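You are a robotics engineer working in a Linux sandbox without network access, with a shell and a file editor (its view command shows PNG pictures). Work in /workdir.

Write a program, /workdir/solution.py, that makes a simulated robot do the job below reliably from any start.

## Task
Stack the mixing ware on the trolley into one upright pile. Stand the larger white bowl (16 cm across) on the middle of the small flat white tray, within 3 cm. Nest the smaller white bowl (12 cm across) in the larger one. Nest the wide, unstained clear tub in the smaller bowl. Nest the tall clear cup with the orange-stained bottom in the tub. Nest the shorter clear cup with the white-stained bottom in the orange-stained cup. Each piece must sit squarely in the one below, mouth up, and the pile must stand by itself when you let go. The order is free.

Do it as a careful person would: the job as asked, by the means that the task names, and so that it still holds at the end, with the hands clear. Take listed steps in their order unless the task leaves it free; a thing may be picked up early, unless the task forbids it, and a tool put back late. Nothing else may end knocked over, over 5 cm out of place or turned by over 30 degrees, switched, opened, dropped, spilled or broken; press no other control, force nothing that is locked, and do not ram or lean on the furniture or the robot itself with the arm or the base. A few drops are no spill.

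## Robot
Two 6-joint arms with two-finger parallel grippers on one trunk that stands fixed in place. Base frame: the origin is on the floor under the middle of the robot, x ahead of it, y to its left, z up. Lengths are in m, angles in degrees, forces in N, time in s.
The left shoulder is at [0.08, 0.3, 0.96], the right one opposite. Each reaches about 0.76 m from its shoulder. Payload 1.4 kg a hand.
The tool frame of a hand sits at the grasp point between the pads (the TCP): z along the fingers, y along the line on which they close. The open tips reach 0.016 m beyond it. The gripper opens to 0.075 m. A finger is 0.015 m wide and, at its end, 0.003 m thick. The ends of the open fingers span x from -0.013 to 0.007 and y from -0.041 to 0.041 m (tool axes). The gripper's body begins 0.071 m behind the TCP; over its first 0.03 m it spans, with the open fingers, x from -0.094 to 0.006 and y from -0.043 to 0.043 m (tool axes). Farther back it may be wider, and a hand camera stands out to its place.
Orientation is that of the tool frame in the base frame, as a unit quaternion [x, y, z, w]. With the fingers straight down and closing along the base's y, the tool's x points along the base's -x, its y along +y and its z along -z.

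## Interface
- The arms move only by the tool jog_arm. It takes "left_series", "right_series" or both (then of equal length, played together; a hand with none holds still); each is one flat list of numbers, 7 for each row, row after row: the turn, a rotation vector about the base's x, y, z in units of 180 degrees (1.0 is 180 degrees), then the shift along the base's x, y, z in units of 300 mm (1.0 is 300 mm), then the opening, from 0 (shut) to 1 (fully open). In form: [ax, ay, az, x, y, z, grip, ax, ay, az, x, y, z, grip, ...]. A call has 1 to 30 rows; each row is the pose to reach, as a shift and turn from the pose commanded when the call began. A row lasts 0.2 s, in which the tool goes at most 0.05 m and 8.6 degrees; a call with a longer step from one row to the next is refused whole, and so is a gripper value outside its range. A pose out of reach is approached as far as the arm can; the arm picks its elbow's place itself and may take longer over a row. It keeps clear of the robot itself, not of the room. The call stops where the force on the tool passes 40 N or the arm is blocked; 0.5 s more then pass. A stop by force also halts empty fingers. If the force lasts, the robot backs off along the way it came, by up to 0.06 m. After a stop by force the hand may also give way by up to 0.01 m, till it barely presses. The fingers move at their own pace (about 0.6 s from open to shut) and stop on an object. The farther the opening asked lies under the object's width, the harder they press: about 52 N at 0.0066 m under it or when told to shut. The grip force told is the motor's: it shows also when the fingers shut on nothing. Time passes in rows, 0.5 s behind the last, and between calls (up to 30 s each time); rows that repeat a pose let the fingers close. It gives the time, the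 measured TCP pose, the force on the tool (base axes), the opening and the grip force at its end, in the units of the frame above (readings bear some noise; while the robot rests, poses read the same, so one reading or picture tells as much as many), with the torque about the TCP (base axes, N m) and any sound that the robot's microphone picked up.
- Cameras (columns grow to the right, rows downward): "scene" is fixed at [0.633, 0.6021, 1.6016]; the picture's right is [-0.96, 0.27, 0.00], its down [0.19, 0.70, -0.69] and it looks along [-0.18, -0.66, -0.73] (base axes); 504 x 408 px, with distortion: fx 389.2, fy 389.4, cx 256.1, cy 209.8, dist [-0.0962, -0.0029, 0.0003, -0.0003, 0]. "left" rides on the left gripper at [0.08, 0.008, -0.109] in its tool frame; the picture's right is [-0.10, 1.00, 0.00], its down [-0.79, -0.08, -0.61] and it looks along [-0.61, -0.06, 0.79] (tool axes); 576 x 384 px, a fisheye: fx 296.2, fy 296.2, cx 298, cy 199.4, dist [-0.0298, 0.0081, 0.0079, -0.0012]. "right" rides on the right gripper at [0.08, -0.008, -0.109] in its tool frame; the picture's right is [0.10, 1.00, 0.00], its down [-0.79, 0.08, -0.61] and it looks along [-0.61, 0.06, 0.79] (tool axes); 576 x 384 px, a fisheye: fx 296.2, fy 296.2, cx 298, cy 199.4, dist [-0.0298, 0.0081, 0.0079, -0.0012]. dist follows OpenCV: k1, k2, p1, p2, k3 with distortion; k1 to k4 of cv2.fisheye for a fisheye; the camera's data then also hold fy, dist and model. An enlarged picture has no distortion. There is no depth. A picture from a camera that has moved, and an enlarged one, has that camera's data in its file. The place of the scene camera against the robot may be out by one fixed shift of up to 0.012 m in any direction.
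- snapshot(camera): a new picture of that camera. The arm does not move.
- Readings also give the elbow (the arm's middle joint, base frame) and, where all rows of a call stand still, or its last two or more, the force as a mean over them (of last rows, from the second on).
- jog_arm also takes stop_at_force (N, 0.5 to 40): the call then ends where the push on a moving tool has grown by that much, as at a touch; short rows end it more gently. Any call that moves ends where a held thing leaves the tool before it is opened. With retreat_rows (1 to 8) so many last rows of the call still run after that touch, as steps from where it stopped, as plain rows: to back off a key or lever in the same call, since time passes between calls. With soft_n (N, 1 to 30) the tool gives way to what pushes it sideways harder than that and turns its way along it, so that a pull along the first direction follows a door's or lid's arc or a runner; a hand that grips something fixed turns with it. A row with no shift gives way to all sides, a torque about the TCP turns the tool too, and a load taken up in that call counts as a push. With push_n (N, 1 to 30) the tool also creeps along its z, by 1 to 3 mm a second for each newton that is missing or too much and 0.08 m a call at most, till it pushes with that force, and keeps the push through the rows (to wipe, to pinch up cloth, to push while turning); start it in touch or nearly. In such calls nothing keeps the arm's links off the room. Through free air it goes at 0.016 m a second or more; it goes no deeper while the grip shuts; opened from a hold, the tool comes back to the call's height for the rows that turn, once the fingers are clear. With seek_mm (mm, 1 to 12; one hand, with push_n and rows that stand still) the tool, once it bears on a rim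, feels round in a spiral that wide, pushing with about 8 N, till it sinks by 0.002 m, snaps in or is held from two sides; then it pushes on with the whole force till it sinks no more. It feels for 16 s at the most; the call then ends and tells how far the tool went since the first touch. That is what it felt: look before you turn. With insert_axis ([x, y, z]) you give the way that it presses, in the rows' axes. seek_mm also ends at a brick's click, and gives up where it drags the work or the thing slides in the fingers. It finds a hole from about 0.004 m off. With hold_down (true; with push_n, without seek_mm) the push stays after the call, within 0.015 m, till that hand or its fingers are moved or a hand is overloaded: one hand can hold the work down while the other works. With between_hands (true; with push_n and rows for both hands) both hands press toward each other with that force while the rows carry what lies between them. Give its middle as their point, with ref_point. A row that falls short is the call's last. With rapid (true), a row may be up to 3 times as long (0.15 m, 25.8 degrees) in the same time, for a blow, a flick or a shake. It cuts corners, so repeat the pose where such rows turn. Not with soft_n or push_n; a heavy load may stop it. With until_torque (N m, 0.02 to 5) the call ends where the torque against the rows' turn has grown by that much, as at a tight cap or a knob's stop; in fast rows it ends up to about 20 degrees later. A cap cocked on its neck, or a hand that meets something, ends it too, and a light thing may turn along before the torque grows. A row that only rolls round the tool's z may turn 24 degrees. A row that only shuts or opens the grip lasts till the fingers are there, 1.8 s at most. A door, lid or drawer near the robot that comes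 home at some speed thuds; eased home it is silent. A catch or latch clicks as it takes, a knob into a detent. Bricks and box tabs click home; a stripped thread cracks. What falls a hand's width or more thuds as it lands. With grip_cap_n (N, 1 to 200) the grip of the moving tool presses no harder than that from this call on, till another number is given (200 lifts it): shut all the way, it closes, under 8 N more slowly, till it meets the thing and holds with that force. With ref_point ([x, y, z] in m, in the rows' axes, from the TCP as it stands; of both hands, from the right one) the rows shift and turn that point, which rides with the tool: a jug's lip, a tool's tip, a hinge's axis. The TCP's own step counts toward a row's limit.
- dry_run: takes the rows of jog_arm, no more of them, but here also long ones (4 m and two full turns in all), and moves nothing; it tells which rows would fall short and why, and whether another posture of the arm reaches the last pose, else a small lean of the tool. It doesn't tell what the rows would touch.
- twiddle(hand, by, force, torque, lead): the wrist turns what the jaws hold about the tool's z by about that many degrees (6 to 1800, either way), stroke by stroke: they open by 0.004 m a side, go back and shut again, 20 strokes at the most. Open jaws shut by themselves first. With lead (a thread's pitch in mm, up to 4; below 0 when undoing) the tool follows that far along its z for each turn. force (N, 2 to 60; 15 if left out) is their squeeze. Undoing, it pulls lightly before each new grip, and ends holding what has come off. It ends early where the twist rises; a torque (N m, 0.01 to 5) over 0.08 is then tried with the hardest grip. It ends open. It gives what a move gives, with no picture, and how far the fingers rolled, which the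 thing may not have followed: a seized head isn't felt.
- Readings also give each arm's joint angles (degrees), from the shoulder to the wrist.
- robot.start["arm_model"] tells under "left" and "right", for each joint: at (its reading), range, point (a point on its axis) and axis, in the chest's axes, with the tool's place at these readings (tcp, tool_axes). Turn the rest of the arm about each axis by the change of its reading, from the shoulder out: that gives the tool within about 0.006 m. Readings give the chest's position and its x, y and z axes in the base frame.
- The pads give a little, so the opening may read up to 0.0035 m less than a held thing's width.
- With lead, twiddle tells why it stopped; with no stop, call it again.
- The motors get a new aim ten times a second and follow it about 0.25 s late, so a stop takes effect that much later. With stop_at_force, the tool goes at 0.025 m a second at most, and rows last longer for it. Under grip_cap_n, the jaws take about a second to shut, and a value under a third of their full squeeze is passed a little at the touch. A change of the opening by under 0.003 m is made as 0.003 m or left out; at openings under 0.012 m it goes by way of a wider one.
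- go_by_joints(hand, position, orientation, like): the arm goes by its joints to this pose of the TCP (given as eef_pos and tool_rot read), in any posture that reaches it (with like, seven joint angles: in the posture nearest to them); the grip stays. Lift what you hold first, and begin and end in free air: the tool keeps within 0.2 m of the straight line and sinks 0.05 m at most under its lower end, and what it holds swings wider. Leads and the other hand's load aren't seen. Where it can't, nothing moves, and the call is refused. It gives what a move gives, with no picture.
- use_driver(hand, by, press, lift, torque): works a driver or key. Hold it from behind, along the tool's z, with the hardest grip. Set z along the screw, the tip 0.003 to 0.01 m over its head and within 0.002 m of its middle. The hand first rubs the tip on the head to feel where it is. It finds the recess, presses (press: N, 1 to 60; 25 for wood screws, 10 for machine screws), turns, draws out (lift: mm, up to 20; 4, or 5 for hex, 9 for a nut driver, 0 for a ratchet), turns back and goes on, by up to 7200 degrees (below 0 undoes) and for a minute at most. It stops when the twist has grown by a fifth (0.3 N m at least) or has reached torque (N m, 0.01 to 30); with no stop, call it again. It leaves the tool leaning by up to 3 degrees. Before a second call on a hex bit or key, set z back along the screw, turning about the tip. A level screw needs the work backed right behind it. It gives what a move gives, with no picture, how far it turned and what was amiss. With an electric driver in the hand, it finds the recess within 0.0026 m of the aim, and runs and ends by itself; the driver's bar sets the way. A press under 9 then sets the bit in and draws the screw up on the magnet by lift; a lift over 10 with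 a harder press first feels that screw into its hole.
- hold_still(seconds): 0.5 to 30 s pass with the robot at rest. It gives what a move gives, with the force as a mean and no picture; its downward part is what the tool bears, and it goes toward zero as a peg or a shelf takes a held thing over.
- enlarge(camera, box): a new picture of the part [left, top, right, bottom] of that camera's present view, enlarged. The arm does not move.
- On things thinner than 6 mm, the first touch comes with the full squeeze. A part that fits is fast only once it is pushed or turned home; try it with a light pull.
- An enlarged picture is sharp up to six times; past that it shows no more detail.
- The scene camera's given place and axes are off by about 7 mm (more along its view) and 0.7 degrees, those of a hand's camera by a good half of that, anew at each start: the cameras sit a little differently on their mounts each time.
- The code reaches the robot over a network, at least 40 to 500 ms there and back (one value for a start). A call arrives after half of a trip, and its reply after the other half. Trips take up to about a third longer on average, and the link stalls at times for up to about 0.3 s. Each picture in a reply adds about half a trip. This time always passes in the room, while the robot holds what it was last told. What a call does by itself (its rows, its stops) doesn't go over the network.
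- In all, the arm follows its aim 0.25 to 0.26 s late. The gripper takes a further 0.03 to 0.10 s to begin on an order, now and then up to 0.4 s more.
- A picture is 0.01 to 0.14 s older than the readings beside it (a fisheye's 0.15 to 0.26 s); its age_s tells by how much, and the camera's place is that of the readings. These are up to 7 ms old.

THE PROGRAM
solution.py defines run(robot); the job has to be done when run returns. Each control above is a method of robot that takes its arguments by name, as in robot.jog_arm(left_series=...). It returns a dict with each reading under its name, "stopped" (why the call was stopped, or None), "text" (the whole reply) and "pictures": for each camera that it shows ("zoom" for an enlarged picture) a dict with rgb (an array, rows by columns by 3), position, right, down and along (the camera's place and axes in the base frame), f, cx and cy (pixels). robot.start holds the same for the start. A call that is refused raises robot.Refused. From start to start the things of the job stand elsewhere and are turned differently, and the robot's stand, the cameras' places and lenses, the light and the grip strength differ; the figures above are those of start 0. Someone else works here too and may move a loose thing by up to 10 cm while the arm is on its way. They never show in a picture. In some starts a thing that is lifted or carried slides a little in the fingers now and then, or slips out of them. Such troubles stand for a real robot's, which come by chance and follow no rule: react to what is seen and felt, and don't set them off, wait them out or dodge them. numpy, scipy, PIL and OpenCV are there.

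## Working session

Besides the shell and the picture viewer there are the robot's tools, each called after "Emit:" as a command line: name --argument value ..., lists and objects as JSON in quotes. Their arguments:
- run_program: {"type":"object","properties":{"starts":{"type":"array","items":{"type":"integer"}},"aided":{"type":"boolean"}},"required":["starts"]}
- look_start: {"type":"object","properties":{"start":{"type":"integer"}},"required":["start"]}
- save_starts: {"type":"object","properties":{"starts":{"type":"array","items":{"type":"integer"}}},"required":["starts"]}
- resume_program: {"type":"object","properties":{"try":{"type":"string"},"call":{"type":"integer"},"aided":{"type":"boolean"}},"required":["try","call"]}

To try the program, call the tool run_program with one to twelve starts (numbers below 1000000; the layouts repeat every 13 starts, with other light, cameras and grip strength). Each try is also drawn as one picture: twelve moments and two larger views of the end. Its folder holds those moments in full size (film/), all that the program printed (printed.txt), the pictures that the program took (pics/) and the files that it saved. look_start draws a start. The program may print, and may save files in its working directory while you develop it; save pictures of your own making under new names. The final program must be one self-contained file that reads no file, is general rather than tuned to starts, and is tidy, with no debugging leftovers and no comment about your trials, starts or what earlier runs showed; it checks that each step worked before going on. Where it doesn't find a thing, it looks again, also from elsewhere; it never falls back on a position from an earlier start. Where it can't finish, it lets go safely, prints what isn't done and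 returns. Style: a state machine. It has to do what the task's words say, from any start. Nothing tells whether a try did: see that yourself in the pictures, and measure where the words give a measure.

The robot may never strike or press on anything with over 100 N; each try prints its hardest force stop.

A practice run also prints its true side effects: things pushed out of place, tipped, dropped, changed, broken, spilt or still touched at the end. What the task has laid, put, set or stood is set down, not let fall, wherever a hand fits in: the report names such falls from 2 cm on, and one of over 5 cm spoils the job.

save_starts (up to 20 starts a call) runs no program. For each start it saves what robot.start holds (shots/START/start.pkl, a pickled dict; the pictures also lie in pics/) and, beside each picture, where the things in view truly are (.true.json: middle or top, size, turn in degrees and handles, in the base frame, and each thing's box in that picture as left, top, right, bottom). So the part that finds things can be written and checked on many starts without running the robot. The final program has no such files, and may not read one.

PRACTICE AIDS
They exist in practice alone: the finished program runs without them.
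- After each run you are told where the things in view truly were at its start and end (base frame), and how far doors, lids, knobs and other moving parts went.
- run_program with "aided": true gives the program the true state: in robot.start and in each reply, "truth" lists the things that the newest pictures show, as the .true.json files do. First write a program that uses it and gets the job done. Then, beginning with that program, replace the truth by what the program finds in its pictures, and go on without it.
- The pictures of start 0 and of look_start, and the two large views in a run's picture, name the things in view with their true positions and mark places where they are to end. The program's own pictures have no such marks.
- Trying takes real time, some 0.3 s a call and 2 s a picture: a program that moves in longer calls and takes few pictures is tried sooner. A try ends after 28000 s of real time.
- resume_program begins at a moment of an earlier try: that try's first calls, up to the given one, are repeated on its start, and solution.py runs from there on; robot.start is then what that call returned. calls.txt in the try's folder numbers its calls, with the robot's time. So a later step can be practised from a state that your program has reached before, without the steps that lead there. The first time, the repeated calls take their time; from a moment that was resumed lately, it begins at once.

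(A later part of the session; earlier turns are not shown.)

View /workdir/runs/028_start310/film.png

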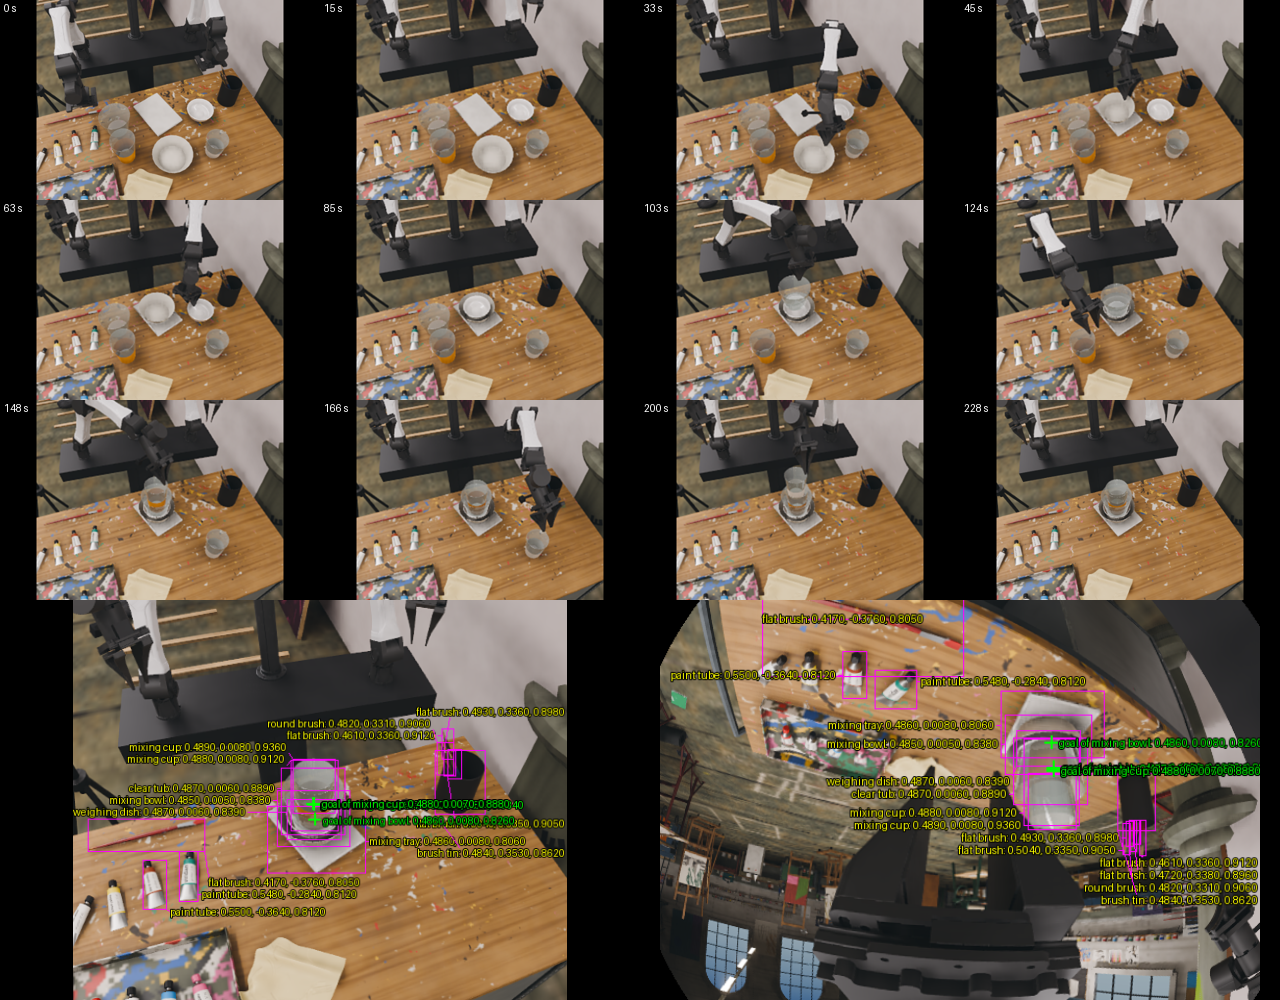

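```bash
cd /workdir; ls runs/028_start310 runs/028_start310/pics | head -150; tail -n 75 runs/028_start310/calls.txt | cut -c1-150; cat runs/028_start310/printed.txt
```

```text
runs/028_start310:
calls.txt
film
film.png
pics
printed.txt
solution.py

runs/028_start310/pics:
000_left.json
000_left.png
000_right.json
000_right.png
000_scene.json
000_scene.png
002_scene.json
002_scene.png
003_zoom.json
003_zoom.png
005_zoom.json
005_zoom.png
006_zoom.json
006_zoom.png
007_zoom.json
007_zoom.png
008_zoom.json
008_zoom.png
009_zoom.json
009_zoom.png
010_zoom.json
010_zoom.png
011_left.json
011_left.png
012_right.json
012_right.png
013_zoom.json
013_zoom.png
015_zoom.json
015_zoom.png
016_zoom.json
016_zoom.png
017_zoom.json
017_zoom.png
018_zoom.json
018_zoom.png
019_zoom.json
019_zoom.png
020_zoom.json
020_zoom.png
023_left.json
023_left.png
027_left.json
027_left.png
038_left.json
038_left.png
039_zoom.json
039_zoom.png
042_left.json
042_left.png
043_zoom.json
043_zoom.png
044_zoom.json
044_zoom.png
046_left.json
046_left.png
047_zoom.json
047_zoom.png
048_zoom.json
048_zoom.png
056_left.json
056_left.png
057_zoom.json
057_zoom.png
058_zoom.json
058_zoom.png
059_zoom.json
059_zoom.png
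060_zoom.json
060_zoom.png
061_zoom.json
061_zoom.png
062_zoom.json
062_zoom.png
065_left.json
065_left.png
069_left.json
069_left.png
075_left.json
075_left.png
076_zoom.json
076_zoom.png
079_left.json
079_left.png
080_zoom.json
080_zoom.png
081_zoom.json
081_zoom.png
084_left.json
084_left.png
085_zoom.json
085_zoom.png
086_zoom.json
086_zoom.png
089_left.json
089_left.png
090_zoom.json
090_zoom.png
091_zoom.json
091_zoom.png
097_left.json
097_left.png
098_zoom.json
098_zoom.png
099_zoom.json
099_zoom.png
100_zoom.json
100_zoom.png
101_zoom.json
101_zoom.png
102_zoom.json
102_zoom.png
104_right.json
104_right.png
109_right.json
109_right.png
115_right.json
115_right.png
116_zoom.json
116_zoom.png
119_right.json
119_right.png
120_zoom.json
120_zoom.png
121_zoom.json
121_zoom.png
125_right.json
125_right.png
126_zoom.json
126_zoom.png
127_zoom.json
127_zoom.png
130_right.json
130_right.png
131_zoom.json
131_zoom.png
132_zoom.json
132_zoom.png
138_right.json
138_right.png
139_zoom.json
168 161.7 s enlarge
169 161.9 s enlarge
170 166.5 s jog_arm
171 166.6 s snapshot
172 168.1 s jog_arm
173 169.5 s jog_arm
174 169.6 s snapshot
175 170.8 s jog_arm
176 171.8 s jog_arm
177 173.3 s jog_arm
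178 174.7 s jog_arm
179 174.8 s snapshot
180 175.1 s enlarge
181 179.5 s jog_arm
182 179.6 s snapshot
183 179.8 s enlarge
184 180.0 s enlarge
185 181.6 s jog_arm
186 182.6 s jog_arm
187 183.6 s jog_arm
188 183.7 s snapshot
189 184.0 s enlarge
190 184.2 s enlarge
191 186.2 s jog_arm
192 186.3 s snapshot
193 186.7 s enlarge
194 186.9 s enlarge
195 188.7 s jog_arm
196 188.8 s snapshot
197 189.3 s enlarge
198 189.4 s enlarge
199 190.9 s jog_arm
200 191.9 s jog_arm
201 193.1 s jog_arm
202 193.2 s enlarge
203 194.6 s jog_arm
204 196.6 s jog_arm
205 198.0 s jog_arm
206 199.0 s jog_arm
207 199.1 s snapshot
208 199.5 s enlarge
209 199.7 s enlarge
210 201.8 s jog_arm
211 201.9 s snapshot
212 202.3 s enlarge
213 202.5 s enlarge
214 203.9 s jog_arm
215 204.9 s jog_arm
216 206.1 s jog_arm
217 206.2 s enlarge
218 207.7 s jog_arm
219 209.6 s jog_arm
220 211.1 s jog_arm
221 211.2 s snapshot
222 211.6 s enlarge
223 211.8 s enlarge
224 213.6 s jog_arm
225 213.7 s snapshot
226 214.2 s enlarge
227 214.4 s enlarge
228 215.8 s jog_arm
229 216.8 s jog_arm
230 217.8 s jog_arm
231 218.8 s jog_arm
232 219.8 s jog_arm
233 221.0 s jog_arm
234 222.8 s jog_arm
235 225.9 s jog_arm
236 226.0 s snapshot
237 226.5 s enlarge
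238 226.8 s enlarge
239 227.0 s enlarge
240 227.2 s enlarge
241 227.4 s enlarge
242 227.7 s enlarge
Done: the pile stands 0.2 cm from the middle of the tray.
```

```bash
cd /workdir && sed -n 520,1000p solution.py
```

```text
# ---------------------------------------------------------------- planning

# Balls (x, y, z, radius) in the tool's frame that cover the fingers, then the gripper and its camera.
FINGER_BALLS = np.array([(x, side * y, z, r) for side in (1, -1)
                         for x, y, z, r in ((0, 0.020, 0.008, 0.008), (-0.010, 0.022, -0.015, 0.015))])
HAND_BALLS = np.array([(x, side * y, z, r) for side in (1, -1)
                       for x, y, z, r in ((-0.025, 0.026, -0.048, 0.024), (-0.015, 0.034, -0.085, 0.026),
                                          (-0.070, 0.034, -0.085, 0.026))]
                      + [(-0.044, 0, -0.125, 0.040), (-0.044, 0, -0.167, 0.040),
                         (0.035, 0, -0.118, 0.014), (0.060, 0, -0.115, 0.014), (0.085, 0, -0.113, 0.020)])
# The backs of the fingers' ends when they are just open enough to pass over a rim.
FINGER_BACKS = np.array([(0, side * y, z) for side in (1, -1) for y, z in ((0.013, 0.014), (0.015, 0.0))])
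# The outline (x, z) of a pad, and the length of it that lies flat enough on a round wall.
PAD_OUTLINE = np.vstack([np.linspace((0.006, -0.03), (0.006, 0.0155), 24),
                         np.linspace((-0.0064, 0.0136), (-0.0283, -0.0158), 18)])
LONGEST_BITE = 0.036
# The wrist in the tool's frame, and the lengths of the arm's links.
WRIST = np.array([-0.044, 0.0, -0.1665])
UPPER_ARM, FOREARM, WRIST_LINK = 0.264, 0.2522, 0.074
BRUSHES = (0.11, 0.222, 0.045, 0.088)  # the cone that they fill above their tin
CLUTTER = 0.015                        # the height of the flat things that lie about
BARRED = 100                           # the cost of what cannot be done


def posture(side, poses):
    """For tool poses: the strain on the arm, and balls that cover its links."""
    tool_x, tool_z = poses[..., :3, 0], poses[..., :3, 2]
    wrist = apply(poses, WRIST[None])[..., 0, :]
    root = np.array([0.06, 0.3 * side, 0.96])
    out = unit((wrist - root) * (1, 1, 0))
    shoulder = root + 0.02 * out
    swing = np.arcsin(np.clip((tool_z * np.cross(UP, out)).sum(-1), -1, 1))
    pitch = np.arctan2((tool_z * out).sum(-1), -tool_z[..., 2])
    sin, cos = np.sin(pitch)[..., None], np.cos(pitch)[..., None]
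    front = out * cos + UP * sin
    roll = np.arctan2(-(np.cross(front, tool_x) * tool_z).sum(-1), -(front * tool_x).sum(-1))
    knuckle = wrist - WRIST_LINK * (out * sin - UP * cos)
    span = np.linalg.norm(knuckle - shoulder, axis=-1)
    bend = np.arccos(np.clip((span ** 2 - UPPER_ARM ** 2 - FOREARM ** 2) / (2 * UPPER_ARM * FOREARM), -1, 1))
    lift = (np.arctan2(((knuckle - shoulder) * out).sum(-1), (knuckle - shoulder)[..., 2])
            - np.arctan2(FOREARM * np.sin(bend), UPPER_ARM + FOREARM * np.cos(bend)))
    elbow = shoulder + UPPER_ARM * (out * np.sin(lift)[..., None] + UP * np.cos(lift)[..., None])
    strain = 0.0
    for value, easy, limit in ((span, 0.485, 0.5125), (bend / DEG, 135, 155), (np.abs(roll) / DEG, 95, 115),
                               (np.abs(swing) / DEG, 45, 80), (180 - (pitch + lift + bend) / DEG, 86, 100),
                               (np.abs(pitch) / DEG, 70, 95), (-poses[..., 0, 3], -0.24, -0.19)):
        used = np.maximum(value - easy, 0) / (limit - easy)
        strain = strain + used ** 2 + np.where(used > 1, BARRED * used, 3 * used ** 8)
    forearm = [knuckle + part * (elbow - knuckle) for part in (0, 0.25, 0.5, 0.75, 1)]
    centres = np.stack([wrist + 0.045 * front, *forearm], -2)
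    return strain, centres, np.array([0.036, 0.046, 0.04, 0.04, 0.04, 0.05])


def arm_balls(arm, poses):
    """For tool poses: the strain on the arm, and centres and radii of balls that cover it up to the fingers."""
    strain, links, radii = posture(arm.side, arm.as_read(poses))
    return strain, np.concatenate([apply(poses, HAND_BALLS[:, :3]), links], -2), np.r_[HAND_BALLS[:, 3], radii]


def posts_of(things):
    """Obstacles as cones: the way into their frame, lower and upper end, lower and upper radius."""
    posts = []
    for thing in things:
        shape = thing.shape
        if shape is not TRAY:
            foot = max(shape.wall[0, 0], 0.7 * shape.radius)
            posts.append((inverse(thing.pose), 0, shape.height, foot, shape.radius))
        if shape is TIN:
            posts.append((inverse(thing.pose), *BRUSHES))
    return posts


def gap_to(posts, centres, radii):
    """The least distance between balls (..., n, 3) and posts."""
    gap = np.full(centres.shape[:-2], np.inf)
    for inward, low, high, below, above in posts:
        x, y, z = (inward[:3, :3] @ centres.reshape(-1, 3).T + inward[:3, 3:]).reshape(3, *centres.shape[:-1])
        aside = np.hypot(x, y) - below - (above - below) * np.clip((z - low) / (high - low), 0, 1)
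        beyond = np.maximum(z - high, low - z)
        distance = np.where(beyond > 0, np.hypot(np.maximum(aside, 0), beyond), np.maximum(aside, beyond))
        gap = np.minimum(gap, (distance - radii).min(-1))
    return gap


def gap_to_wall(thing, points):
    """The least distance between points (..., n, 3) and the wall of a vessel."""
    x, y, z = np.moveaxis(apply(inverse(thing.pose), points), -1, 0)
    below = np.minimum(z, thing.shape.height)
    return np.hypot(np.hypot(x, y) - thing.shape.curve(below) + 0.003, z - below).min(-1) - 0.005


def judge(arm, poses, posts, touched=(), load=None):
    """Strain and clearance at tool poses.  Only the fingers and the load may come near the touched posts."""
    strain, body, radii = arm_balls(arm, poses)
    fingers = apply(poses, FINGER_BALLS[:, :3])
    gaps = [gap_to(posts, body, radii), gap_to(touched, body, radii) + 0.015,
            gap_to(posts, fingers, FINGER_BALLS[:, 3]),
            (body[..., 2] - radii).min(-1) - TABLE_Z - CLUTTER, fingers[..., 2].min(-1) - TABLE_Z]
    if load is not None:
        load = apply(poses, load)
        gaps += [gap_to(posts, load, 0.0), load[..., 2].min(-1) - TABLE_Z]
    return strain, np.min(gaps, axis=0)


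def crowding(gap, least=0.008):
    """The cost of a clearance."""
    return (np.maximum(0.04 - gap, 0) / 0.02) ** 2 + BARRED * (gap < least) * (1 + (least - gap) / 0.01)


def pinch_poses(shape, depth):
    """Ways to pinch a vessel's rim so deep: the tool in the vessel's frame with open jaws
    and with shut ones, and how awkward each way is.

    The pads lie flat on the wall and are slanted along it; their wedge is even
    about the way down at a slant of some 20 degrees.  For more reach the open
    jaws may lean outward: the vessel then tips up into them as they shut.
    """
    sign, slant, lean = grid([1, -1], np.arange(-55, 76, 5) * DEG, np.array([0, 12, 24]) * DEG).T[..., None]
    flare = np.arctan(shape.slope(shape.height - depth / 2))
    down = -np.array([np.sin(flare), 0, np.cos(flare)])
    y = sign * np.array([np.cos(flare), 0, -np.sin(flare)])
    level = np.cross(y, down)
    x, z = level * np.cos(slant) + down * np.sin(slant), down * np.cos(slant) - level * np.sin(slant)
    depth = np.minimum(depth, LONGEST_BITE * np.cos(slant))
    pad_x, pad_z = PAD_OUTLINE.T
    sunk, along = pad_x * np.sin(slant) + pad_z * np.cos(slant), pad_x * np.cos(slant) - pad_z * np.sin(slant)
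    tip = sunk.max(1, keepdims=True)
    along = np.where(sunk > tip - depth, along, np.nan)
    middle = (np.nanmin(along, 1, keepdims=True) + np.nanmax(along, 1, keepdims=True)) / 2
    rim = np.array([shape.radius - 0.0015, 0, shape.height])
    shut = rigid(rim + (depth - tip) * down - middle * level)
    shut[:, :3, :3] = np.stack([x, y, z], -1)
    pivot = rim + depth / 2 * down
    opened = rigid(pivot, lean * (0, 1, 0)) @ rigid(-pivot) @ shut
    slant, lean = slant[:, 0] / DEG, lean[:, 0] / DEG
    return opened, shut, ((slant - 18) / 30) ** 2 + (np.maximum(slant - 55, 0) / 10) ** 2 + lean / 6


def wall_up(thing, point):
    """The way up a vessel's wall at its rim, next to a point."""
    out = unit(apply(inverse(thing.pose), point[None])[0] * (1, 1, 0))
    return thing.pose[:3, :3] @ unit(UP + thing.shape.slope(thing.shape.height - 0.01) * out)


def find_route(arm, goal, posts, load=None):
    """Three tool poses and the goal that keep farthest from the posts, and whether that way is clear."""
    start = arm.tool.pose
    strain, gap = judge(arm, np.array([start, goal]), posts, load=load)
    least, excused = min(0.012, gap.min()) - 0.004, strain[0]
    random = np.random.default_rng(0)
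    # Each corner is a part of the straight way, a shift from there and a turn.
    leaders = np.array([[[part, 0, 0, height, 0, 0, 0] for part in parts]
                        for parts in ((0.25, 0.5, 0.75), (0, 0.5, 1)) for height in (0, 0.05, 0.1, 0.16)])
    for width in (1.0, 0.8, 0.6, 0.4, 0.3, 0.2):
        noise = random.normal(size=(240, 3, 7)) * 0.7 + random.normal(size=(240, 1, 7)) * 0.7
        noise[:len(leaders)] = 0
        trials = leaders[np.arange(240) % len(leaders)] + width * noise * (0.15, 0.05, 0.05, 0.05, 0.1, 0.1, 0.2)
        corners = advanced(between(start, goal, np.clip(trials[..., 0], 0, 1)), trials[..., 1:4], trials[..., 4:])
        corners = np.insert(corners, [0, 3], [start, goal], axis=1)
        shift, turn = difference(corners[:, :-1], corners[:, 1:])
        lengths = np.linalg.norm(shift, axis=-1) + 0.1 * np.linalg.norm(turn, axis=-1)
        strain, gap = judge(arm, between(corners[:, :-1], corners[:, 1:], np.arange(1, 9) / 8), posts, load=load)
        trouble = np.where(strain > excused, strain, np.minimum(strain, 2)) + crowding(gap, least)
        cost = ((lengths + 0.01) * (1 + 2 * trouble.mean(-1))).sum(1) + BARRED * (trouble >= BARRED).any((1, 2))
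        order = np.argsort(cost)
        leaders = trials[order[:12]]
    return corners[order[0], 1:], cost[order[0]] < BARRED


# --------------------------------------------------------------- the robot

FULL_OPENING = 0.075
MOST_LAG = 0.03  # a tool that trails its command by more than this is touching something


class Setback(Exception):
    """A step did not go as it should."""


class Eye:
    """One camera."""

    def __init__(self, rig, name, carrier=None):
        self.rig, self.name = rig, name
        picture = rig.robot.start["pictures"][name]
        self.frame = Frame(camera_pose(picture))
        self.frame.hang_on(carrier)
        self.first = View(picture, self.frame)

    def view_of(self, picture):
        balls = [np.column_stack(arm_balls(arm, arm.tool.pose)[1:]) for arm in self.rig.arms if arm.eye is not self]
        opaque = [thing for thing in self.rig.known if thing.shape in OPAQUE]
        return View(picture, self.frame, opaque, np.vstack(balls))

    def look(self):
        return self.view_of(self.rig.robot.snapshot(camera=self.name)["pictures"][self.name])

    def look_at(self, things, margin=0.025):
        """An enlarged picture of some things, or a whole one if they are not in sight."""
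        pixels = np.vstack([Trace(self.first, thing, 24).pixels for thing in things])
        if len(pixels) < 5:
            return self.look()
        margin *= self.first.picture["f"] / np.linalg.norm(things[0].place - self.frame.place)
        low = np.clip(pixels.min(0) - margin, 0, self.first.size - 70)
        high = np.clip(pixels.max(0) + margin, low + 70, self.first.size)
        reply = self.rig.robot.enlarge(camera=self.name, box=[int(value) for value in (*low, *high)])
        return self.view_of(reply["pictures"]["zoom"])


class Arm:
    """One arm: its last reading, its last command and where its tool is believed to be."""

    def __init__(self, rig, name, side):
        self.name, self.side = name, side
        self.read = self.aim = self.reading(rig.robot.start)
        self.tool = Frame(self.read.copy())
        self.eye = Eye(rig, name, self.tool)
        self.opening = self.width = FULL_OPENING
        self.home = rigid((0.26, 0.30 * side, 1.11), UP * -28 * DEG * side) @ rigid(turn=(0, 148 * DEG, 0))
        self.lookout = rigid((0.46, 0.24 * side, 1.11), UP * -10 * DEG * side) @ rigid(turn=(0, 143 * DEG, 0))

    def reading(self, reply):
        return rigid(reply[self.name + "_eef_pos"], Rotation.from_quat(reply[self.name + "_tool_rot"]).as_rotvec())

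    def note(self, reply):
        read = self.reading(reply)
        self.tool.local = advanced(self.tool.local, *difference(self.read, read))
        self.read, self.width = read, reply[self.name + "_grip_width"]

    def as_read(self, poses):
        """What the readings would be with the tool truly at these poses."""
        out = poses.copy()
        out[..., :3, :3] = poses[..., :3, :3] @ self.tool.pose[:3, :3].T @ self.read[:3, :3]
        out[..., :3, 3] += self.read[:3, 3] - self.tool.place
        return out

    def is_home(self):
        return np.linalg.norm(self.tool.place - self.home[:3, 3]) < 0.04


class Rig:
    """The robot's arms and cameras, and the things that they have found."""

    def __init__(self, robot):
        self.robot = robot
        self.known = []
        self.arms = [Arm(self, "left", 1), Arm(self, "right", -1)]
        self.scene = Eye(self, "scene")

    def play(self, courses):
        """Commands each arm's poses, one to a row."""
        for first in range(0, len(next(iter(courses.values()))), 30):
            series = {}
            for arm, poses in courses.items():
                shift, turn = difference(arm.aim, poses[first:first + 30])
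                grip = np.full(len(shift), arm.opening / FULL_OPENING)
                series[arm.name + "_series"] = np.column_stack([turn / np.pi, shift / 0.3, grip]).ravel().tolist()
            reply = self.robot.jog_arm(**series)
            for arm in self.arms:
                arm.note(reply)
            for arm, poses in courses.items():
                fell_short = reply["stopped"] or any(key.startswith(arm.name + " hand out of reach") for key in reply)
                arm.aim = arm.read if fell_short else poses[:first + 30][-1]
            if reply["stopped"]:
                raise Setback(reply["stopped"])

    def follow(self, arm, corners, step):
        """Goes through tool poses, at most a step to a row."""
        poses = [arm.aim]
        for corner in arm.as_read(np.array(corners)):
            shift, turn = difference(poses[-1], corner)
            rows = np.ceil(max(np.linalg.norm(shift) / step, np.linalg.norm(turn) / (7 * DEG), 1))
            poses.extend(between(poses[-1], corner, np.arange(1, rows + 1) / rows))
        self.play({arm: np.array(poses[1:] + poses[-1:])})

    def nudge(self, arm, goal):
        """A short, slow move that allows for the way the tool now trails its command."""
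        shift, turn = difference(arm.read, arm.aim)
        part = MOST_LAG / max(np.linalg.norm(shift), MOST_LAG)
        self.follow(arm, [advanced(goal, part * shift, part * turn)], 0.012)

    def settle(self, arm, goal, within):
        """Nudges until the tool rests at the goal.  Gives how far off it stays."""
        for _ in range(5):
            shift, turn = difference(arm.tool.pose, goal)
            if np.linalg.norm(shift) < within and np.linalg.norm(turn) < max(1 * DEG, 5 * within):
                break
            self.nudge(arm, goal)
        return np.linalg.norm(goal[:3, 3] - arm.tool.place)

    def set_opening(self, arm, opening):
        arm.opening = opening
        self.play({arm: np.array([arm.aim] * 2)})


# ------------------------------------------------------------- the trolley

# The part of a thing's outline that lies on edges when it is clearly, surely, likely or perhaps there.
CLEAR, SURE, LIKELY, FAINT = 0.75, 0.65, 0.52, 0.36
SLACK = 0.013  # how far off a measured height may be


def is_resting(thing, height, slack):
    """Whether a thing rests at a height, or on something low that lies there."""
    return -slack < thing.lowest - height < slack + 0.04


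class Trolley:
    """Finds the things on the trolley and keeps track of them."""

    def __init__(self, rig):
        self.rig = rig
        self.things = {shape: Frame(shape=shape) for shape in (TRAY, BOWL, DISH, TALL, SHORT, TIN, TUB)}

    def posts(self, without=()):
        return posts_of([thing for thing in self.rig.known if thing not in without])

    def survey(self):
        """Finds what the scene camera shows, and squares that camera with the trolley's top."""
        scene = self.rig.scene
        wide = scene.look()
        sights = [(self.search(thing, scene, wide, self.standing(thing), slack=4 * SLACK), thing)
                  for thing in self.things.values()]
        sights = [(view, thing) for view, thing in sights if view]
        doubts = [Doubt(scene.frame, 0.01, 0.6 * DEG)]
        for _, thing in sights:
            self.stand(thing, scene, TABLE_Z)
            doubts.append(Doubt(thing, (0.05, 0.05, 0), (0, 0, 2 * DEG * (thing.shape is TRAY))))
        Fit(sights, doubts).polish((6, 5, 4, 3, 3, 2, 2, 2))

    def sight_hand(self, arm, shift, turn):
        """Corrects where a tool is by what its camera shows."""
        view = arm.eye.look()
        Fit([(view, thing) for thing in self.rig.known], [Doubt(arm.tool, shift, turn)]).solve()
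        return view

    @staticmethod
    def standing(thing):
        return rigid(turn=UP * np.arange(0, 180 if thing.shape is TRAY else 1, 9)[:, None] * DEG)

    @staticmethod
    def stand(thing, eye, height, level=True):
        """Slides a thing along an eye's line of sight until its foot is at a height."""
        ray = thing.middle - eye.frame.place
        thing.local = shifted(thing.pose, ray * (height - thing.place[2]) / ray[2])
        if level:
            thing.local = rigid((*thing.middle[:2], height), UP * yaw_of(thing.pose))

    def measure(self, thing, eye, pose, shift, tilt):
        """Fits a thing, from a pose on, in an enlarged picture.  Gives the support and the view."""
        thing.local = pose
        view = eye.look_at([thing])
        turn = (tilt, tilt, 5 * DEG * (thing.shape is TRAY))
        Fit([(view, thing)], [Doubt(thing, shift, turn, thing.shape.middle)]).solve()
        return support(view, thing), view

    def measure_askew(self, thing, eye, view, height):
        """Fits a thing that may lean on something, with its lowest point at a height."""
        Fit([(view, thing)], [Doubt(thing, 0.005, (7 * DEG, 7 * DEG, 0), thing.shape.middle)]).solve()
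        self.stand(thing, eye, height + thing.place[2] - thing.lowest, level=False)
        return self.measure(thing, eye, thing.pose, 0.005, 2 * DEG)

    def search(self, thing, eye, wide, orientations, height=TABLE_Z, slack=SLACK, enough=LIKELY):
        """Looks all over a picture for a thing that rests at a height.  Gives a view that shows it, or None."""
        known = self.rig.known
        taken = [other.middle[:2] for other in known
                 if other.shape is not TRAY and np.hypot(*(other.place - thing.place)[:2]) > 0.04]
        wide.opaque = [other for other in wide.opaque if other is not thing]
        best = (enough, None, thing.local)
        for pose in candidates(wide, thing.shape, shifted(orientations, UP * (height - TABLE_Z)), taken):
            upright = lean_of(pose) < DEG
            score, view = self.measure(thing, eye, pose, 0.008, (1 if upright else 5) * DEG)
            if score > best[0] and is_resting(thing, height, slack):
                best = (score, view, thing.local)
            if thing.shape in WARE and score > FAINT and (best[0] < CLEAR or not upright):
                score, view = self.measure_askew(thing, eye, view, height)
                if score > max(SURE, best[0] - 0.02) and is_resting(thing, height, slack):
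                    best = (score, view, thing.local)
            if best[0] > SURE:
                break
        _, view, thing.local = best
        if view and thing not in known:
            known.append(thing)
        return view

    def confirm(self, thing, eyes, pose, enough=LIKELY, shift=0.005, tilt=2 * DEG):
        """The first eye that sees a thing at or near a pose, or None."""
        before = thing.local
        for eye in eyes:
            score, _ = self.measure(thing, eye, pose, shift, tilt)
            if score > enough and abs(thing.place[2] - pose[2, 3]) < SLACK:
                return eye
        thing.local = before
        return None

    def locate(self, thing, eyes, height=TABLE_Z):
        """Finds a thing where it was, or else standing at a height or lying anywhere.  Tells whether it did."""
        eye = thing in self.rig.known and self.confirm(thing, eyes[:1], thing.pose, (LIKELY + SURE) / 2)
        ways = [self.standing(thing)]
        if height == TABLE_Z and thing.shape in (TUB, TALL, SHORT):
            ways.append(thing.shape.lying())
        enough = SURE if height == TABLE_Z and thing.shape in OPAQUE else LIKELY
        for way in ways:
            finders = (each for each in eyes if self.search(thing, each, each.look(), way, height, enough=enough))
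            eye = eye or next(finders, None)
        if eye and lean_of(thing.pose) < 4 * DEG and abs(thing.place[2] - height) < 0.008:
            self.stand(thing, eye, height, level=height == TABLE_Z)
        return bool(eye)


# ----------------------------------------------------------------- the job

# For each piece: how deep it is pinched, how far its foot rests above the foot
# of the thing below, and how far off that thing's middle it may sit.
PINCH_DEPTH = {BOWL: 0.022, DISH: 0.019, TUB: 0.022, TALL: 0.022, SHORT: 0.013}
SEAT_HEIGHT = {BOWL: 0.012, DISH: 0.004, TUB: 0.0225, TALL: 0.0035, SHORT: 0.020}
SEAT_PLAY = {BOWL: 0.015, DISH: 0.013, TUB: 0.010, TALL: 0.010, SHORT: 0.012}
SEAT_LEAN = 6 * DEG
TRAY_PLAY = 0.03
CUP_CATCH = 0.022   # how far above its seat the shorter cup may catch in the taller one
TWIST_LIFT = 0.065  # how far it is then drawn out, so that it turns clear of that cup
TURNS = rigid(turn=UP * np.arange(0, 360, 10)[:, None] * DEG)
STAND_OFF = 0.045
HOVER = 0.025
EMPTY_GRIP = 0.0006
DOUBLE_GRIP = 0.008  # an opening that takes two walls
MOST_SETBACKS = 7    # with one piece
MOST_ROUNDS = 30     # with all of them


def top_of(thing):
    return thing.place[2] + (SEAT_HEIGHT[BOWL] if thing.shape is TRAY else thing.shape.height)


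def seat_of(piece, base):
    """Where a piece belongs on the thing below."""
    return rigid(apply(base.pose, UP[None] * SEAT_HEIGHT[piece.shape])[0])


def sits_squarely(piece, base):
    off = piece.place - seat_of(piece, base)[:3, 3]
    return (np.hypot(*off[:2]) < SEAT_PLAY[piece.shape] and lean_of(piece.pose) < SEAT_LEAN
            and -0.008 < off[2] < 0.008 + CUP_CATCH * (piece.shape is SHORT))


class Job:
    """The state machine.  Each state does one step, checks it and returns the next state.

    After wake and survey, each piece goes through
        inspect, choose, approach, grasp, lift, carry, align, lower, release, withdraw, verify, advance.
    Side ways are look_around (a thing is not seen), follow_pile (the pile has moved) and twist (a cup has caught).
    A step that fails raises Setback, which leads through recover (and put_back) to withdraw.
    The last state is finish or give_up.
    """

    def __init__(self, robot):
        self.rig = Rig(robot)
        self.trolley = Trolley(self.rig)
        self.order = [self.trolley.things[shape] for shape in (TRAY, *WARE)]
        self.level = 0          # how many pieces are in the pile
        self.setbacks = []      # what has gone wrong with the present piece
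        self.shunned = []       # the pinches with which it went wrong
        self.spots = {}         # where on the trolley each piece was taken from
        self.arm = None         # the arm that handles it
        self.pinch = None       # the open tool at its rim, in its frame
        self.grip = None        # the shut tool, likewise
        self.turn = None        # how it is turned on the pile
        self.twists = self.rounds = 0
        self.at_rim = self.handled = self.released = False

    def run(self):
        state = self.wake
        while state:
            try:
                state = state()
            except (Setback, self.rig.robot.Refused) as setback:
                self.setbacks.append(str(setback))
                state = self.recover if len(self.setbacks) < MOST_SETBACKS + 4 else self.give_up
```

```bash
cd /workdir && sed -n 1000,1467p solution.py
```

```text
    # -- what the states share

    @property
    def piece(self):
        return self.order[self.level + 1]

    @property
    def base(self):
        return self.order[self.level]

    @property
    def pile(self):
        return self.order[:self.level + 1]

    @property
    def idle(self):
        return next(arm for arm in self.rig.arms if arm is not self.arm)

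    @property
    def eyes(self):
        return [self.rig.scene] + [arm.eye for arm in self.rig.arms if arm.is_home()]

    def seat(self):
        return seat_of(self.piece, self.base)

    def aside(self):
        """The level way from the pile's middle to the piece."""
        return (self.piece.place - self.base.place) * (1, 1, 0)

    def is_on_pile(self):
        return np.linalg.norm(self.aside()) < 0.06

    def hover_height(self):
        """How far above its seat the piece is clear of the pile."""
        return max(top_of(thing) for thing in self.pile) - self.seat()[2, 3] + HOVER

    def way_out(self):
        """The shift that frees the piece: up out of the pile, or a little up and out from under the bowl's rim."""
        if self.is_on_pile():
            return UP * max(self.hover_height() + self.seat()[2, 3] - self.piece.place[2], 0)
        overlap = BOWL.radius + self.piece.shape.radius + 0.008 - np.linalg.norm(self.aside())
        return UP * 0.03 + unit(self.aside()) * (max(overlap, 0) if self.level else 0)

    def lowest_height(self):
        """How near to its seat the fingers can bring the piece: none fits between the two cups."""
        if self.piece.shape is not SHORT:
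            return 0.0
        tip = apply(self.over_seat(0), np.insert(PAD_OUTLINE, 1, 0, axis=1))[:, 2].min()
        return max(CUP_CATCH + 0.003, top_of(self.base) + 0.002 - tip)

    def stand_off(self, distance):
        """The tool's pose, that far out from the pinch along the piece's wall."""
        pose = self.piece.pose @ self.pinch
        return shifted(pose, distance * wall_up(self.piece, pose[:3, 3]))

    def over_seat(self, height):
        """The tool's pose that holds the piece upright, that far above its seat."""
        return shifted(self.seat() @ self.turn @ inverse(self.piece.local), UP * height)

    def pose_cost(self, arm, poses, touched):
        strain, gap = judge(arm, poses, self.trolley.posts([self.piece, *touched]), posts_of(touched))
        return (strain + crowding(gap)) / 2

    def placing_cost(self, arm, poses, spare=-0.005):
        """The cost of tool poses that seat the piece, with that much height to spare above the pile."""
        heights = (0, self.hover_height() - 0.015, self.hover_height() + spare)
        cost = sum(self.pose_cost(arm, shifted(poses, UP * height), self.pile) for height in heights)
        _, centres, radii = arm_balls(arm, poses)
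        hidden = behind_balls(self.rig.scene.frame.place, apply(self.seat(), self.piece.shape.hull), centres, radii)
        return cost + 4 * hidden.mean(-1)

    def travel(self, arm, goal, insist=False):
        """Takes a tool, and the piece if it holds it, to a pose along a clear way."""
        held = self.level < len(WARE) and self.piece.parent is arm.tool
        load = apply(self.piece.local, self.piece.shape.hull) if held else None
        corners, clear = find_route(arm, goal, self.trolley.posts([self.piece] if held else []), load)
        if not (clear or insist):
            raise Setback("there is no clear way")
        self.rig.follow(arm, corners, 0.03 if held else 0.045)

    def sight_rim(self, shift, turn):
        """Corrects the tool by its own camera, and makes sure that the piece is before it."""
        view = self.trolley.sight_hand(self.arm, shift, turn)
        Fit([(view, self.piece)], [Doubt(self.arm.tool, 0.003, 0.3 * DEG)]).solve()
        if support(view, self.piece) < FAINT:
            raise Setback(f"the {self.piece.shape.name} is not where it was")

    def check_grip(self):
        if self.arm.width < EMPTY_GRIP:
            raise Setback(f"the {self.piece.shape.name} is not in the fingers")

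    def let_go(self):
        self.piece.hang_on(None)
        self.rig.set_opening(self.arm, 0.017 if self.piece.shape is DISH else 0.028)

    def sight_load(self, wide):
        """Measures how the piece sits in the fingers."""
        piece = self.piece
        self.check_grip()
        view = self.arm.eye.look()
        best = (0, piece.local)
        for shift, turn in [(0.001, 1.5 * DEG), (0.003, 6 * DEG), (0.006, 12 * DEG)][wide:]:
            piece.local = best[1]
            Fit([(view, piece)], [Doubt(piece, shift, turn, self.pinch[:3, 3])]).solve()
            best = max(best, (support(view, piece) - 0.2 * turn, piece.local), key=lambda entry: entry[0])
            if best[0] > LIKELY:
                break
        piece.local = best[1]
        if best[0] < 0.8 * FAINT:
            raise Setback(f"the {piece.shape.name} has turned in the fingers")

    def sight_tool(self, views, shift, turn):
        """Corrects the tool by where other cameras see the piece that it holds."""
        fit = Fit([(view, self.piece) for view in views], [Doubt(self.arm.tool, shift, turn)]).solve()
        if max(support(view, self.piece) for view in views) < 0.8 * FAINT:
            fit.undo()

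    def sight_seat(self, eyes):
        """Looks for the piece in its seat.  Gives the eye that sees it there, or None."""
        if self.piece.shape is SHORT:
            return next((eye for eye in eyes if self.sight_inner_rim(eye)), None)
        return self.trolley.confirm(self.piece, eyes, self.seat(), FAINT if self.released else LIKELY, 0.004, 4 * DEG)

    def sight_inner_rim(self, eye):
        """Inside the taller cup only the rim of the shorter one shows clearly: tries it at every height."""
        outer = Frame(shape=TALL)
        _, view = self.trolley.measure(outer, eye, self.base.pose, 0.003, 2 * DEG)
        rims = [Frame(rigid(UP * height), outer, SHORT_RIM) for height in np.arange(0.016, 0.05, 0.004)]
        for rim in rims:
            Fit([(view, rim)], [Doubt(rim, (0.001, 0.001, 0.0015), 0)]).polish((3, 2, 2))
        score, local = max(((support(view, rim), rim.local) for rim in rims), key=lambda entry: entry[0])
        if score < (FAINT + LIKELY) / 2:
            return False
        self.trolley.stand(outer, eye, self.base.place[2], level=False)
        self.base.local = outer.local
        self.piece.local = shifted(self.piece.local, (outer.pose @ local)[:3, 3] - self.piece.place)
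        return True

    def sight_fallen(self):
        """Looks for the piece where it may have fallen into the pile and leans.  Tells whether it is there."""
        piece, scene, before = self.piece, self.rig.scene, self.piece.local
        piece.local = seat = shifted(self.seat(), UP * 0.006)
        height, view = piece.middle[2], scene.look_at([piece], margin=0.04)
        trials = []
        for pose in seat @ piece.shape.leaning():
            piece.local = pose
            Fit([(view, piece)], [Doubt(piece, 0.011, (4 * DEG, 4 * DEG, 0), piece.shape.middle)]).solve()
            trials.append((support(view, piece) * (abs(piece.middle[2] - height) < 2 * SLACK), piece.local))
        score, pose = max(trials, key=lambda trial: trial[0])
        if score < (LIKELY if piece.shape is TUB else SURE):
            piece.local = before
            return False
        piece.local = pose
        self.trolley.stand(piece, scene, height + piece.place[2] - piece.middle[2], level=False)
        return True

    def find(self, thing):
        """Looks for a loose thing in the pile if it may have fallen there, and on the trolley."""
        if self.level and thing is self.piece and thing in self.spots and self.sight_fallen():
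            return True
        return self.trolley.locate(thing, self.eyes)

    def track_pile(self):
        """Finds the top of the pile, and which of the things under it have moved along.  Tells whether it did."""
        base, before = self.base, self.base.place
        heights = [before[2], TABLE_Z] if self.level else [TABLE_Z]
        if not any(self.trolley.locate(base, self.eyes, height) for height in heights):
            return False
        shift = (base.place - before) * (1, 1, 0)
        for thing in self.pile[:-1]:
            if np.linalg.norm(shift) < 0.006 or not self.trolley.confirm(thing, self.eyes[:1], thing.pose):
                thing.local = shifted(thing.local, shift)
        return True

    def is_pile_sound(self):
        return self.level == 0 or sits_squarely(self.base, self.pile[-2])

    def look_at_pile(self):
        return [eye.look_at([self.piece, self.base]) for eye in (self.rig.scene, self.idle.eye)]

    # -- the states

    def wake(self):
        """Finds the hands' cameras by the fingers that they show, and raises both hands out of the way."""
        courses = {}
        for arm in self.rig.arms:
            camera = arm.eye.frame
            Fit([(arm.eye.first, Frame(parent=arm.tool, shape=FINGERS))], [Doubt(camera, 0.003, 0.3 * DEG)]).solve()
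            arm.opening = 0.036
            mount = rigid(camera.local[:3, 3])
            raised = shifted(arm.read @ mount, (0, -0.012 * arm.side, 0.035))
            tilted = advanced(raised, UP * 0.125, np.array([0, -42 * DEG, 0]))
            course = np.vstack([between(arm.read @ mount, raised, [0.5, 1]),
                                between(raised, tilted, np.arange(1, 8) / 7)]) @ inverse(mount)
            courses[arm] = np.vstack([course, between(course[-1], arm.home, np.minimum(np.arange(1, 12) / 10, 1))])
        self.rig.play(courses)
        return self.survey

    def survey(self):
        """Finds the things on the trolley, and the hands against them."""
        self.trolley.survey()
        for arm in self.rig.arms:
            self.trolley.sight_hand(arm, 0.012, 3 * DEG)
        return self.inspect

    def inspect(self):
        """Makes sure of the pile, and finds everything that is still loose."""
        self.rounds += 1
        if self.rounds > MOST_ROUNDS:
            self.setbacks.append("the pile does not stay as it is built")
        if self.rounds > MOST_ROUNDS or len(self.setbacks) >= MOST_SETBACKS:
            return self.give_up
        disturbed = self.level and self.setbacks and self.track_pile() and not self.is_pile_sound()
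        needed = [self.piece] + ([self.base] if self.level == 0 else [])
        missing = [thing for thing in self.trolley.things.values()
                   if (thing in needed or thing not in self.pile) and not self.find(thing)]
        in_pile = self.level and self.piece not in missing and self.is_on_pile()
        if in_pile and sits_squarely(self.piece, self.base) and self.sight_seat(self.eyes):
            return self.advance
        if disturbed and not in_pile:
            self.level -= 1
            return self.inspect
        if any(thing in needed or thing not in self.rig.known for thing in missing):
            return self.look_around(missing, needed)
        return self.choose

    def look_around(self, missing, needed):
        """Looks for missing things with each hand's camera from over the trolley."""
        for arm in self.rig.arms:
            if missing:
                self.travel(arm, arm.lookout)
                self.trolley.sight_hand(arm, 0.006, 1.5 * DEG)
                missing = [thing for thing in missing if not self.trolley.locate(thing, [arm.eye])]
                self.travel(arm, arm.home, insist=True)
        for thing in needed:
            if thing in missing:
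                self.setbacks += [f"the {thing.shape.name} is nowhere to be seen"] * 3
                return self.inspect
        return self.choose

    def choose(self):
        """Picks the arm and the pinch with which the piece is best taken and set down."""
        piece = self.piece
        opened, shut, awkward = pinch_poses(piece.shape, PINCH_DEPTH[piece.shape])
        pinches, grips = TURNS[:, None] @ opened, TURNS[:, None] @ shut
        poses = piece.pose @ pinches
        back = TURNS[:, :3, :3] @ wall_up(Frame(shape=piece.shape), UP + (1, 0, 0)) @ piece.pose[:3, :3].T
        touched = [piece, *self.pile] if self.is_on_pile() else [piece]
        if self.level and self.is_on_pile():
            awkward = awkward + crowding(gap_to_wall(self.base, apply(poses, FINGER_BACKS)), least=0.001)
        options = []
        for arm in self.rig.arms:
            cost = awkward + self.placing_cost(arm, self.seat() @ grips, spare=0.02).min(0)
            for way in (0 * UP, STAND_OFF * back[:, None], self.way_out()):
                cost = cost + self.pose_cost(arm, shifted(poses, way), touched)
            for other, pinch in self.shunned:
                unlike = np.linalg.norm(difference(pinch, pinches)[1], axis=-1)
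                cost = cost + (other is arm) * np.exp(-(unlike / 0.6) ** 2)
            best = np.unravel_index(cost.argmin(), cost.shape)
            options.append((cost[best], arm, pinches[best], grips[best]))
        cost, self.arm, self.pinch, self.grip = min(options, key=lambda option: option[0])
        if cost > BARRED / 2:
            raise Setback(f"no hand can take the {piece.shape.name}")
        return self.approach

    def approach(self):
        """Brings the open fingers over the piece's rim, and makes sure that it is still there."""
        arm = self.arm
        arm.opening = 0.02 if self.piece.shape is DISH and self.is_on_pile() else 0.036
        self.travel(arm, self.stand_off(STAND_OFF))
        self.sight_rim(0.009, 1.7 * DEG)
        self.rig.settle(arm, self.stand_off(0.035), 0.003)
        return self.grasp

    def grasp(self):
        """Sinks the fingers astride the rim and shuts them on it."""
        rig, arm, piece = self.rig, self.arm, self.piece
        self.at_rim = True
        rig.nudge(arm, self.stand_off(0.004))
        self.sight_rim(0.003, 0.7 * DEG)
        if rig.settle(arm, self.stand_off(0), 0.0018) > 0.009:
            raise Setback(f"the fingers do not get over the rim of the {piece.shape.name}")
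        rig.set_opening(arm, 0.0)
        self.check_grip()
        if self.level and self.is_on_pile() and arm.width > DOUBLE_GRIP:
            raise Setback(f"the fingers hold more than the {piece.shape.name}")
        if piece not in self.spots or not self.is_on_pile():
            self.spots[piece] = rigid((*piece.middle[:2], TABLE_Z))
        piece.local = piece.pose @ self.pinch @ inverse(self.grip)
        piece.hang_on(arm.tool)
        self.handled = True
        return self.lift

    def lift(self):
        """Raises the piece a little, and makes sure that it has come along."""
        self.rig.settle(self.arm, shifted(self.arm.tool.pose, self.way_out()), 0.012)
        self.sight_load(wide=True)
        self.sight_tool([self.rig.scene.look_at([self.piece])], 0.005, 1 * DEG)
        if self.setbacks and not self.is_pile_sound():
            raise Setback(f"the {self.base.shape.name} has to be set right first")
        return self.carry

    def carry(self):
        """Takes the piece over the pile, turned as suits the arm best."""
        arm = self.arm
        poses = self.seat() @ TURNS @ inverse(self.piece.local)
        cost = self.placing_cost(arm, poses) + 0.3 * np.linalg.norm(difference(arm.tool.pose, poses)[1], axis=-1) ** 2
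        if cost.min() > BARRED / 2:
            raise Setback(f"the {self.piece.shape.name} cannot be set down as it is held")
        self.turn = TURNS[cost.argmin()]
        self.travel(arm, self.over_seat(self.hover_height()))
        return self.align

    def align(self):
        """Makes sure that the pile is still there, and brings the piece upright over its middle."""
        base, height = self.base, self.hover_height()
        self.sight_load(wide=True)
        views = self.look_at_pile()
        Fit([(views[1], thing) for thing in self.pile], [Doubt(self.idle.tool, 0.002, 0.4 * DEG)]).solve()
        self.sight_tool(views, 0.008, 2 * DEG)
        if max(support(view, base) for view in views) < FAINT:
            return self.follow_pile
        if lean_of(self.piece.pose) > 12 * DEG:
            self.setbacks.append(f"the {self.piece.shape.name} slid in the fingers")
            return self.carry if len(self.setbacks) < MOST_SETBACKS else self.put_back
        self.rig.settle(self.arm, self.over_seat(height - 0.012), 0.002)
        return self.lower

    def follow_pile(self):
        """The pile is not under the piece: finds where it has gone."""
        self.setbacks.append(f"the {self.base.shape.name} is not where it was")
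        if len(self.setbacks) < MOST_SETBACKS and self.track_pile() and self.is_pile_sound():
            return self.carry
        return self.put_back

    def lower(self):
        """Sinks the piece towards its seat by one step, after measuring it."""
        rig, arm = self.rig, self.arm
        self.sight_load(wide=False)
        self.sight_tool(self.look_at_pile(), 0.002, 0.7 * DEG)
        lowest = self.lowest_height()
        left = self.piece.place[2] - self.seat()[2, 3] - lowest
        if left > 0.025:
            rig.nudge(arm, self.over_seat(lowest + max(0.012, left - 0.05)))
            if self.piece.place[2] - self.seat()[2, 3] - lowest > left - 0.002:
                self.setbacks.append(f"the {self.piece.shape.name} does not go down")
            return self.lower if len(self.setbacks) < MOST_SETBACKS else self.put_back
        rig.settle(arm, self.over_seat(lowest), 0.0018)
        self.check_grip()
        return self.release

    def release(self):
        """Opens the fingers, and sees whether the last cup has slid home."""
        self.let_go()
        self.released = True
        if self.piece.shape is SHORT and self.twists < 2 and self.sight_seat(self.eyes):
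            if self.piece.place[2] - self.seat()[2, 3] > 0.7 * CUP_CATCH:
                return self.twist
        return self.withdraw

    def twist(self):
        """The cup has caught above its seat: draws it up and turns it a little, so that it can slide home."""
        rig, arm = self.rig, self.arm
        self.twists += 1
        rig.set_opening(arm, 0.0)
        if arm.width < EMPTY_GRIP:
            self.let_go()
            return self.withdraw
        self.piece.hang_on(arm.tool)
        rig.settle(arm, shifted(arm.tool.pose, UP * TWIST_LIFT), 0.012)
        height = self.piece.place[2] - self.seat()[2, 3]
        turns = rigid(turn=UP * (yaw_of(self.piece.pose) + np.array([[17], [-17]]) * DEG))
        self.turn = turns[self.placing_cost(arm, self.seat() @ turns @ inverse(self.piece.local)).argmin()]
        rig.settle(arm, self.over_seat(height), 0.003)
        return self.lower

    def withdraw(self):
        """Draws the fingers off the rim and takes both hands out of the way."""
        if self.at_rim:
            self.at_rim = False
            arm = self.arm
            self.rig.nudge(arm, shifted(arm.tool.pose, (STAND_OFF + 0.005) * wall_up(self.piece, arm.tool.place)))
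        for arm in self.rig.arms:
            if not arm.is_home():
                self.travel(arm, arm.home, insist=True)
                self.trolley.sight_hand(arm, 0.008, 2 * DEG)
        if not self.rig.known:
            return self.survey
        if self.level == len(WARE):
            return self.finish
        return self.verify if self.handled else self.inspect

    def verify(self):
        """Makes sure that the piece sits in its seat.  A bowl that fell on the tray is set down anew."""
        eye = self.is_on_pile() and self.sight_seat(self.eyes)
        seated = eye and sits_squarely(self.piece, self.base) and (self.released or self.piece.shape is not BOWL)
        if seated and self.piece.shape is not SHORT:
            self.trolley.stand(self.piece, eye, self.seat()[2, 3], level=False)
        if self.released and not seated:
            self.setbacks.append(f"the {self.piece.shape.name} did not sit squarely")
        self.handled = self.released = False
        return self.advance if seated else self.inspect

    def advance(self):
        """Counts the piece to the pile, and turns to the next one."""
        self.level += 1
        self.setbacks, self.shunned = [], []
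        return self.finish if self.level == len(WARE) else self.inspect

    def recover(self):
        """Gets the hand free after a step has failed."""
        if self.arm:
            self.shunned.append((self.arm, self.pinch))
        if self.at_rim and self.piece.parent and self.arm.width > EMPTY_GRIP:
            return self.put_back
        if self.at_rim:
            self.let_go()
        return self.withdraw

    def put_back(self):
        """Stands the piece on the trolley where it was taken."""
        rig, arm = self.rig, self.arm
        with suppress(Setback):
            self.sight_load(wide=True)
        if self.is_on_pile():
            rig.nudge(arm, shifted(arm.tool.pose, self.way_out()))
        poses = self.spots[self.piece] @ TURNS @ inverse(self.piece.local)
        cost = self.pose_cost(arm, poses, []) + 0.3 * np.linalg.norm(difference(arm.tool.pose, poses)[1], axis=-1) ** 2
        self.travel(arm, shifted(poses[cost.argmin()], UP * 0.03), insist=True)
        self.sight_tool([rig.scene.look_at([self.piece])], 0.006, 1.5 * DEG)
        with suppress(Setback):
            rig.settle(arm, poses[cost.argmin()], 0.003)
        self.let_go()
        return self.withdraw

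    def finish(self):
        """Measures the finished pile once more, and tells how it stands."""
        for thing in self.order[:-1]:
            height = thing.place[2]
            eye = self.trolley.confirm(thing, self.eyes, thing.pose, FAINT)
            if not eye:
                print(f"Not confirmed: the {thing.shape.name} is not to be seen in its place.")
                return None
            self.trolley.stand(thing, eye, height, level=thing.shape in (TRAY, BOWL))
        tray, *pieces = self.order
        askew = [piece for base, piece in zip(pieces, pieces[1:]) if not sits_squarely(piece, base)]
        for piece in askew:
            print(f"Not done: the {piece.shape.name} does not sit squarely.")
        off = np.hypot(*(pieces[0].place - tray.place)[:2])
        verdict = "Done" if off < TRAY_PLAY and not askew else "Not done"
        print(f"{verdict}: the pile stands {100 * off:.1f} cm from the middle of the tray.")
        return None

    def give_up(self):
        """Lets go, and tells what is not done."""
        if self.at_rim:
            with suppress(Setback, self.rig.robot.Refused):
                self.let_go()
                self.withdraw()
        print(f"Stopped: {self.setbacks[-1]}.")
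        for below, shape in list(zip((TRAY, *WARE), WARE))[self.level:]:
            print(f"Not done: the {shape.name} does not sit in its place on the {below.name}.")
        return None


def run(robot):
    Job(robot).run()
```

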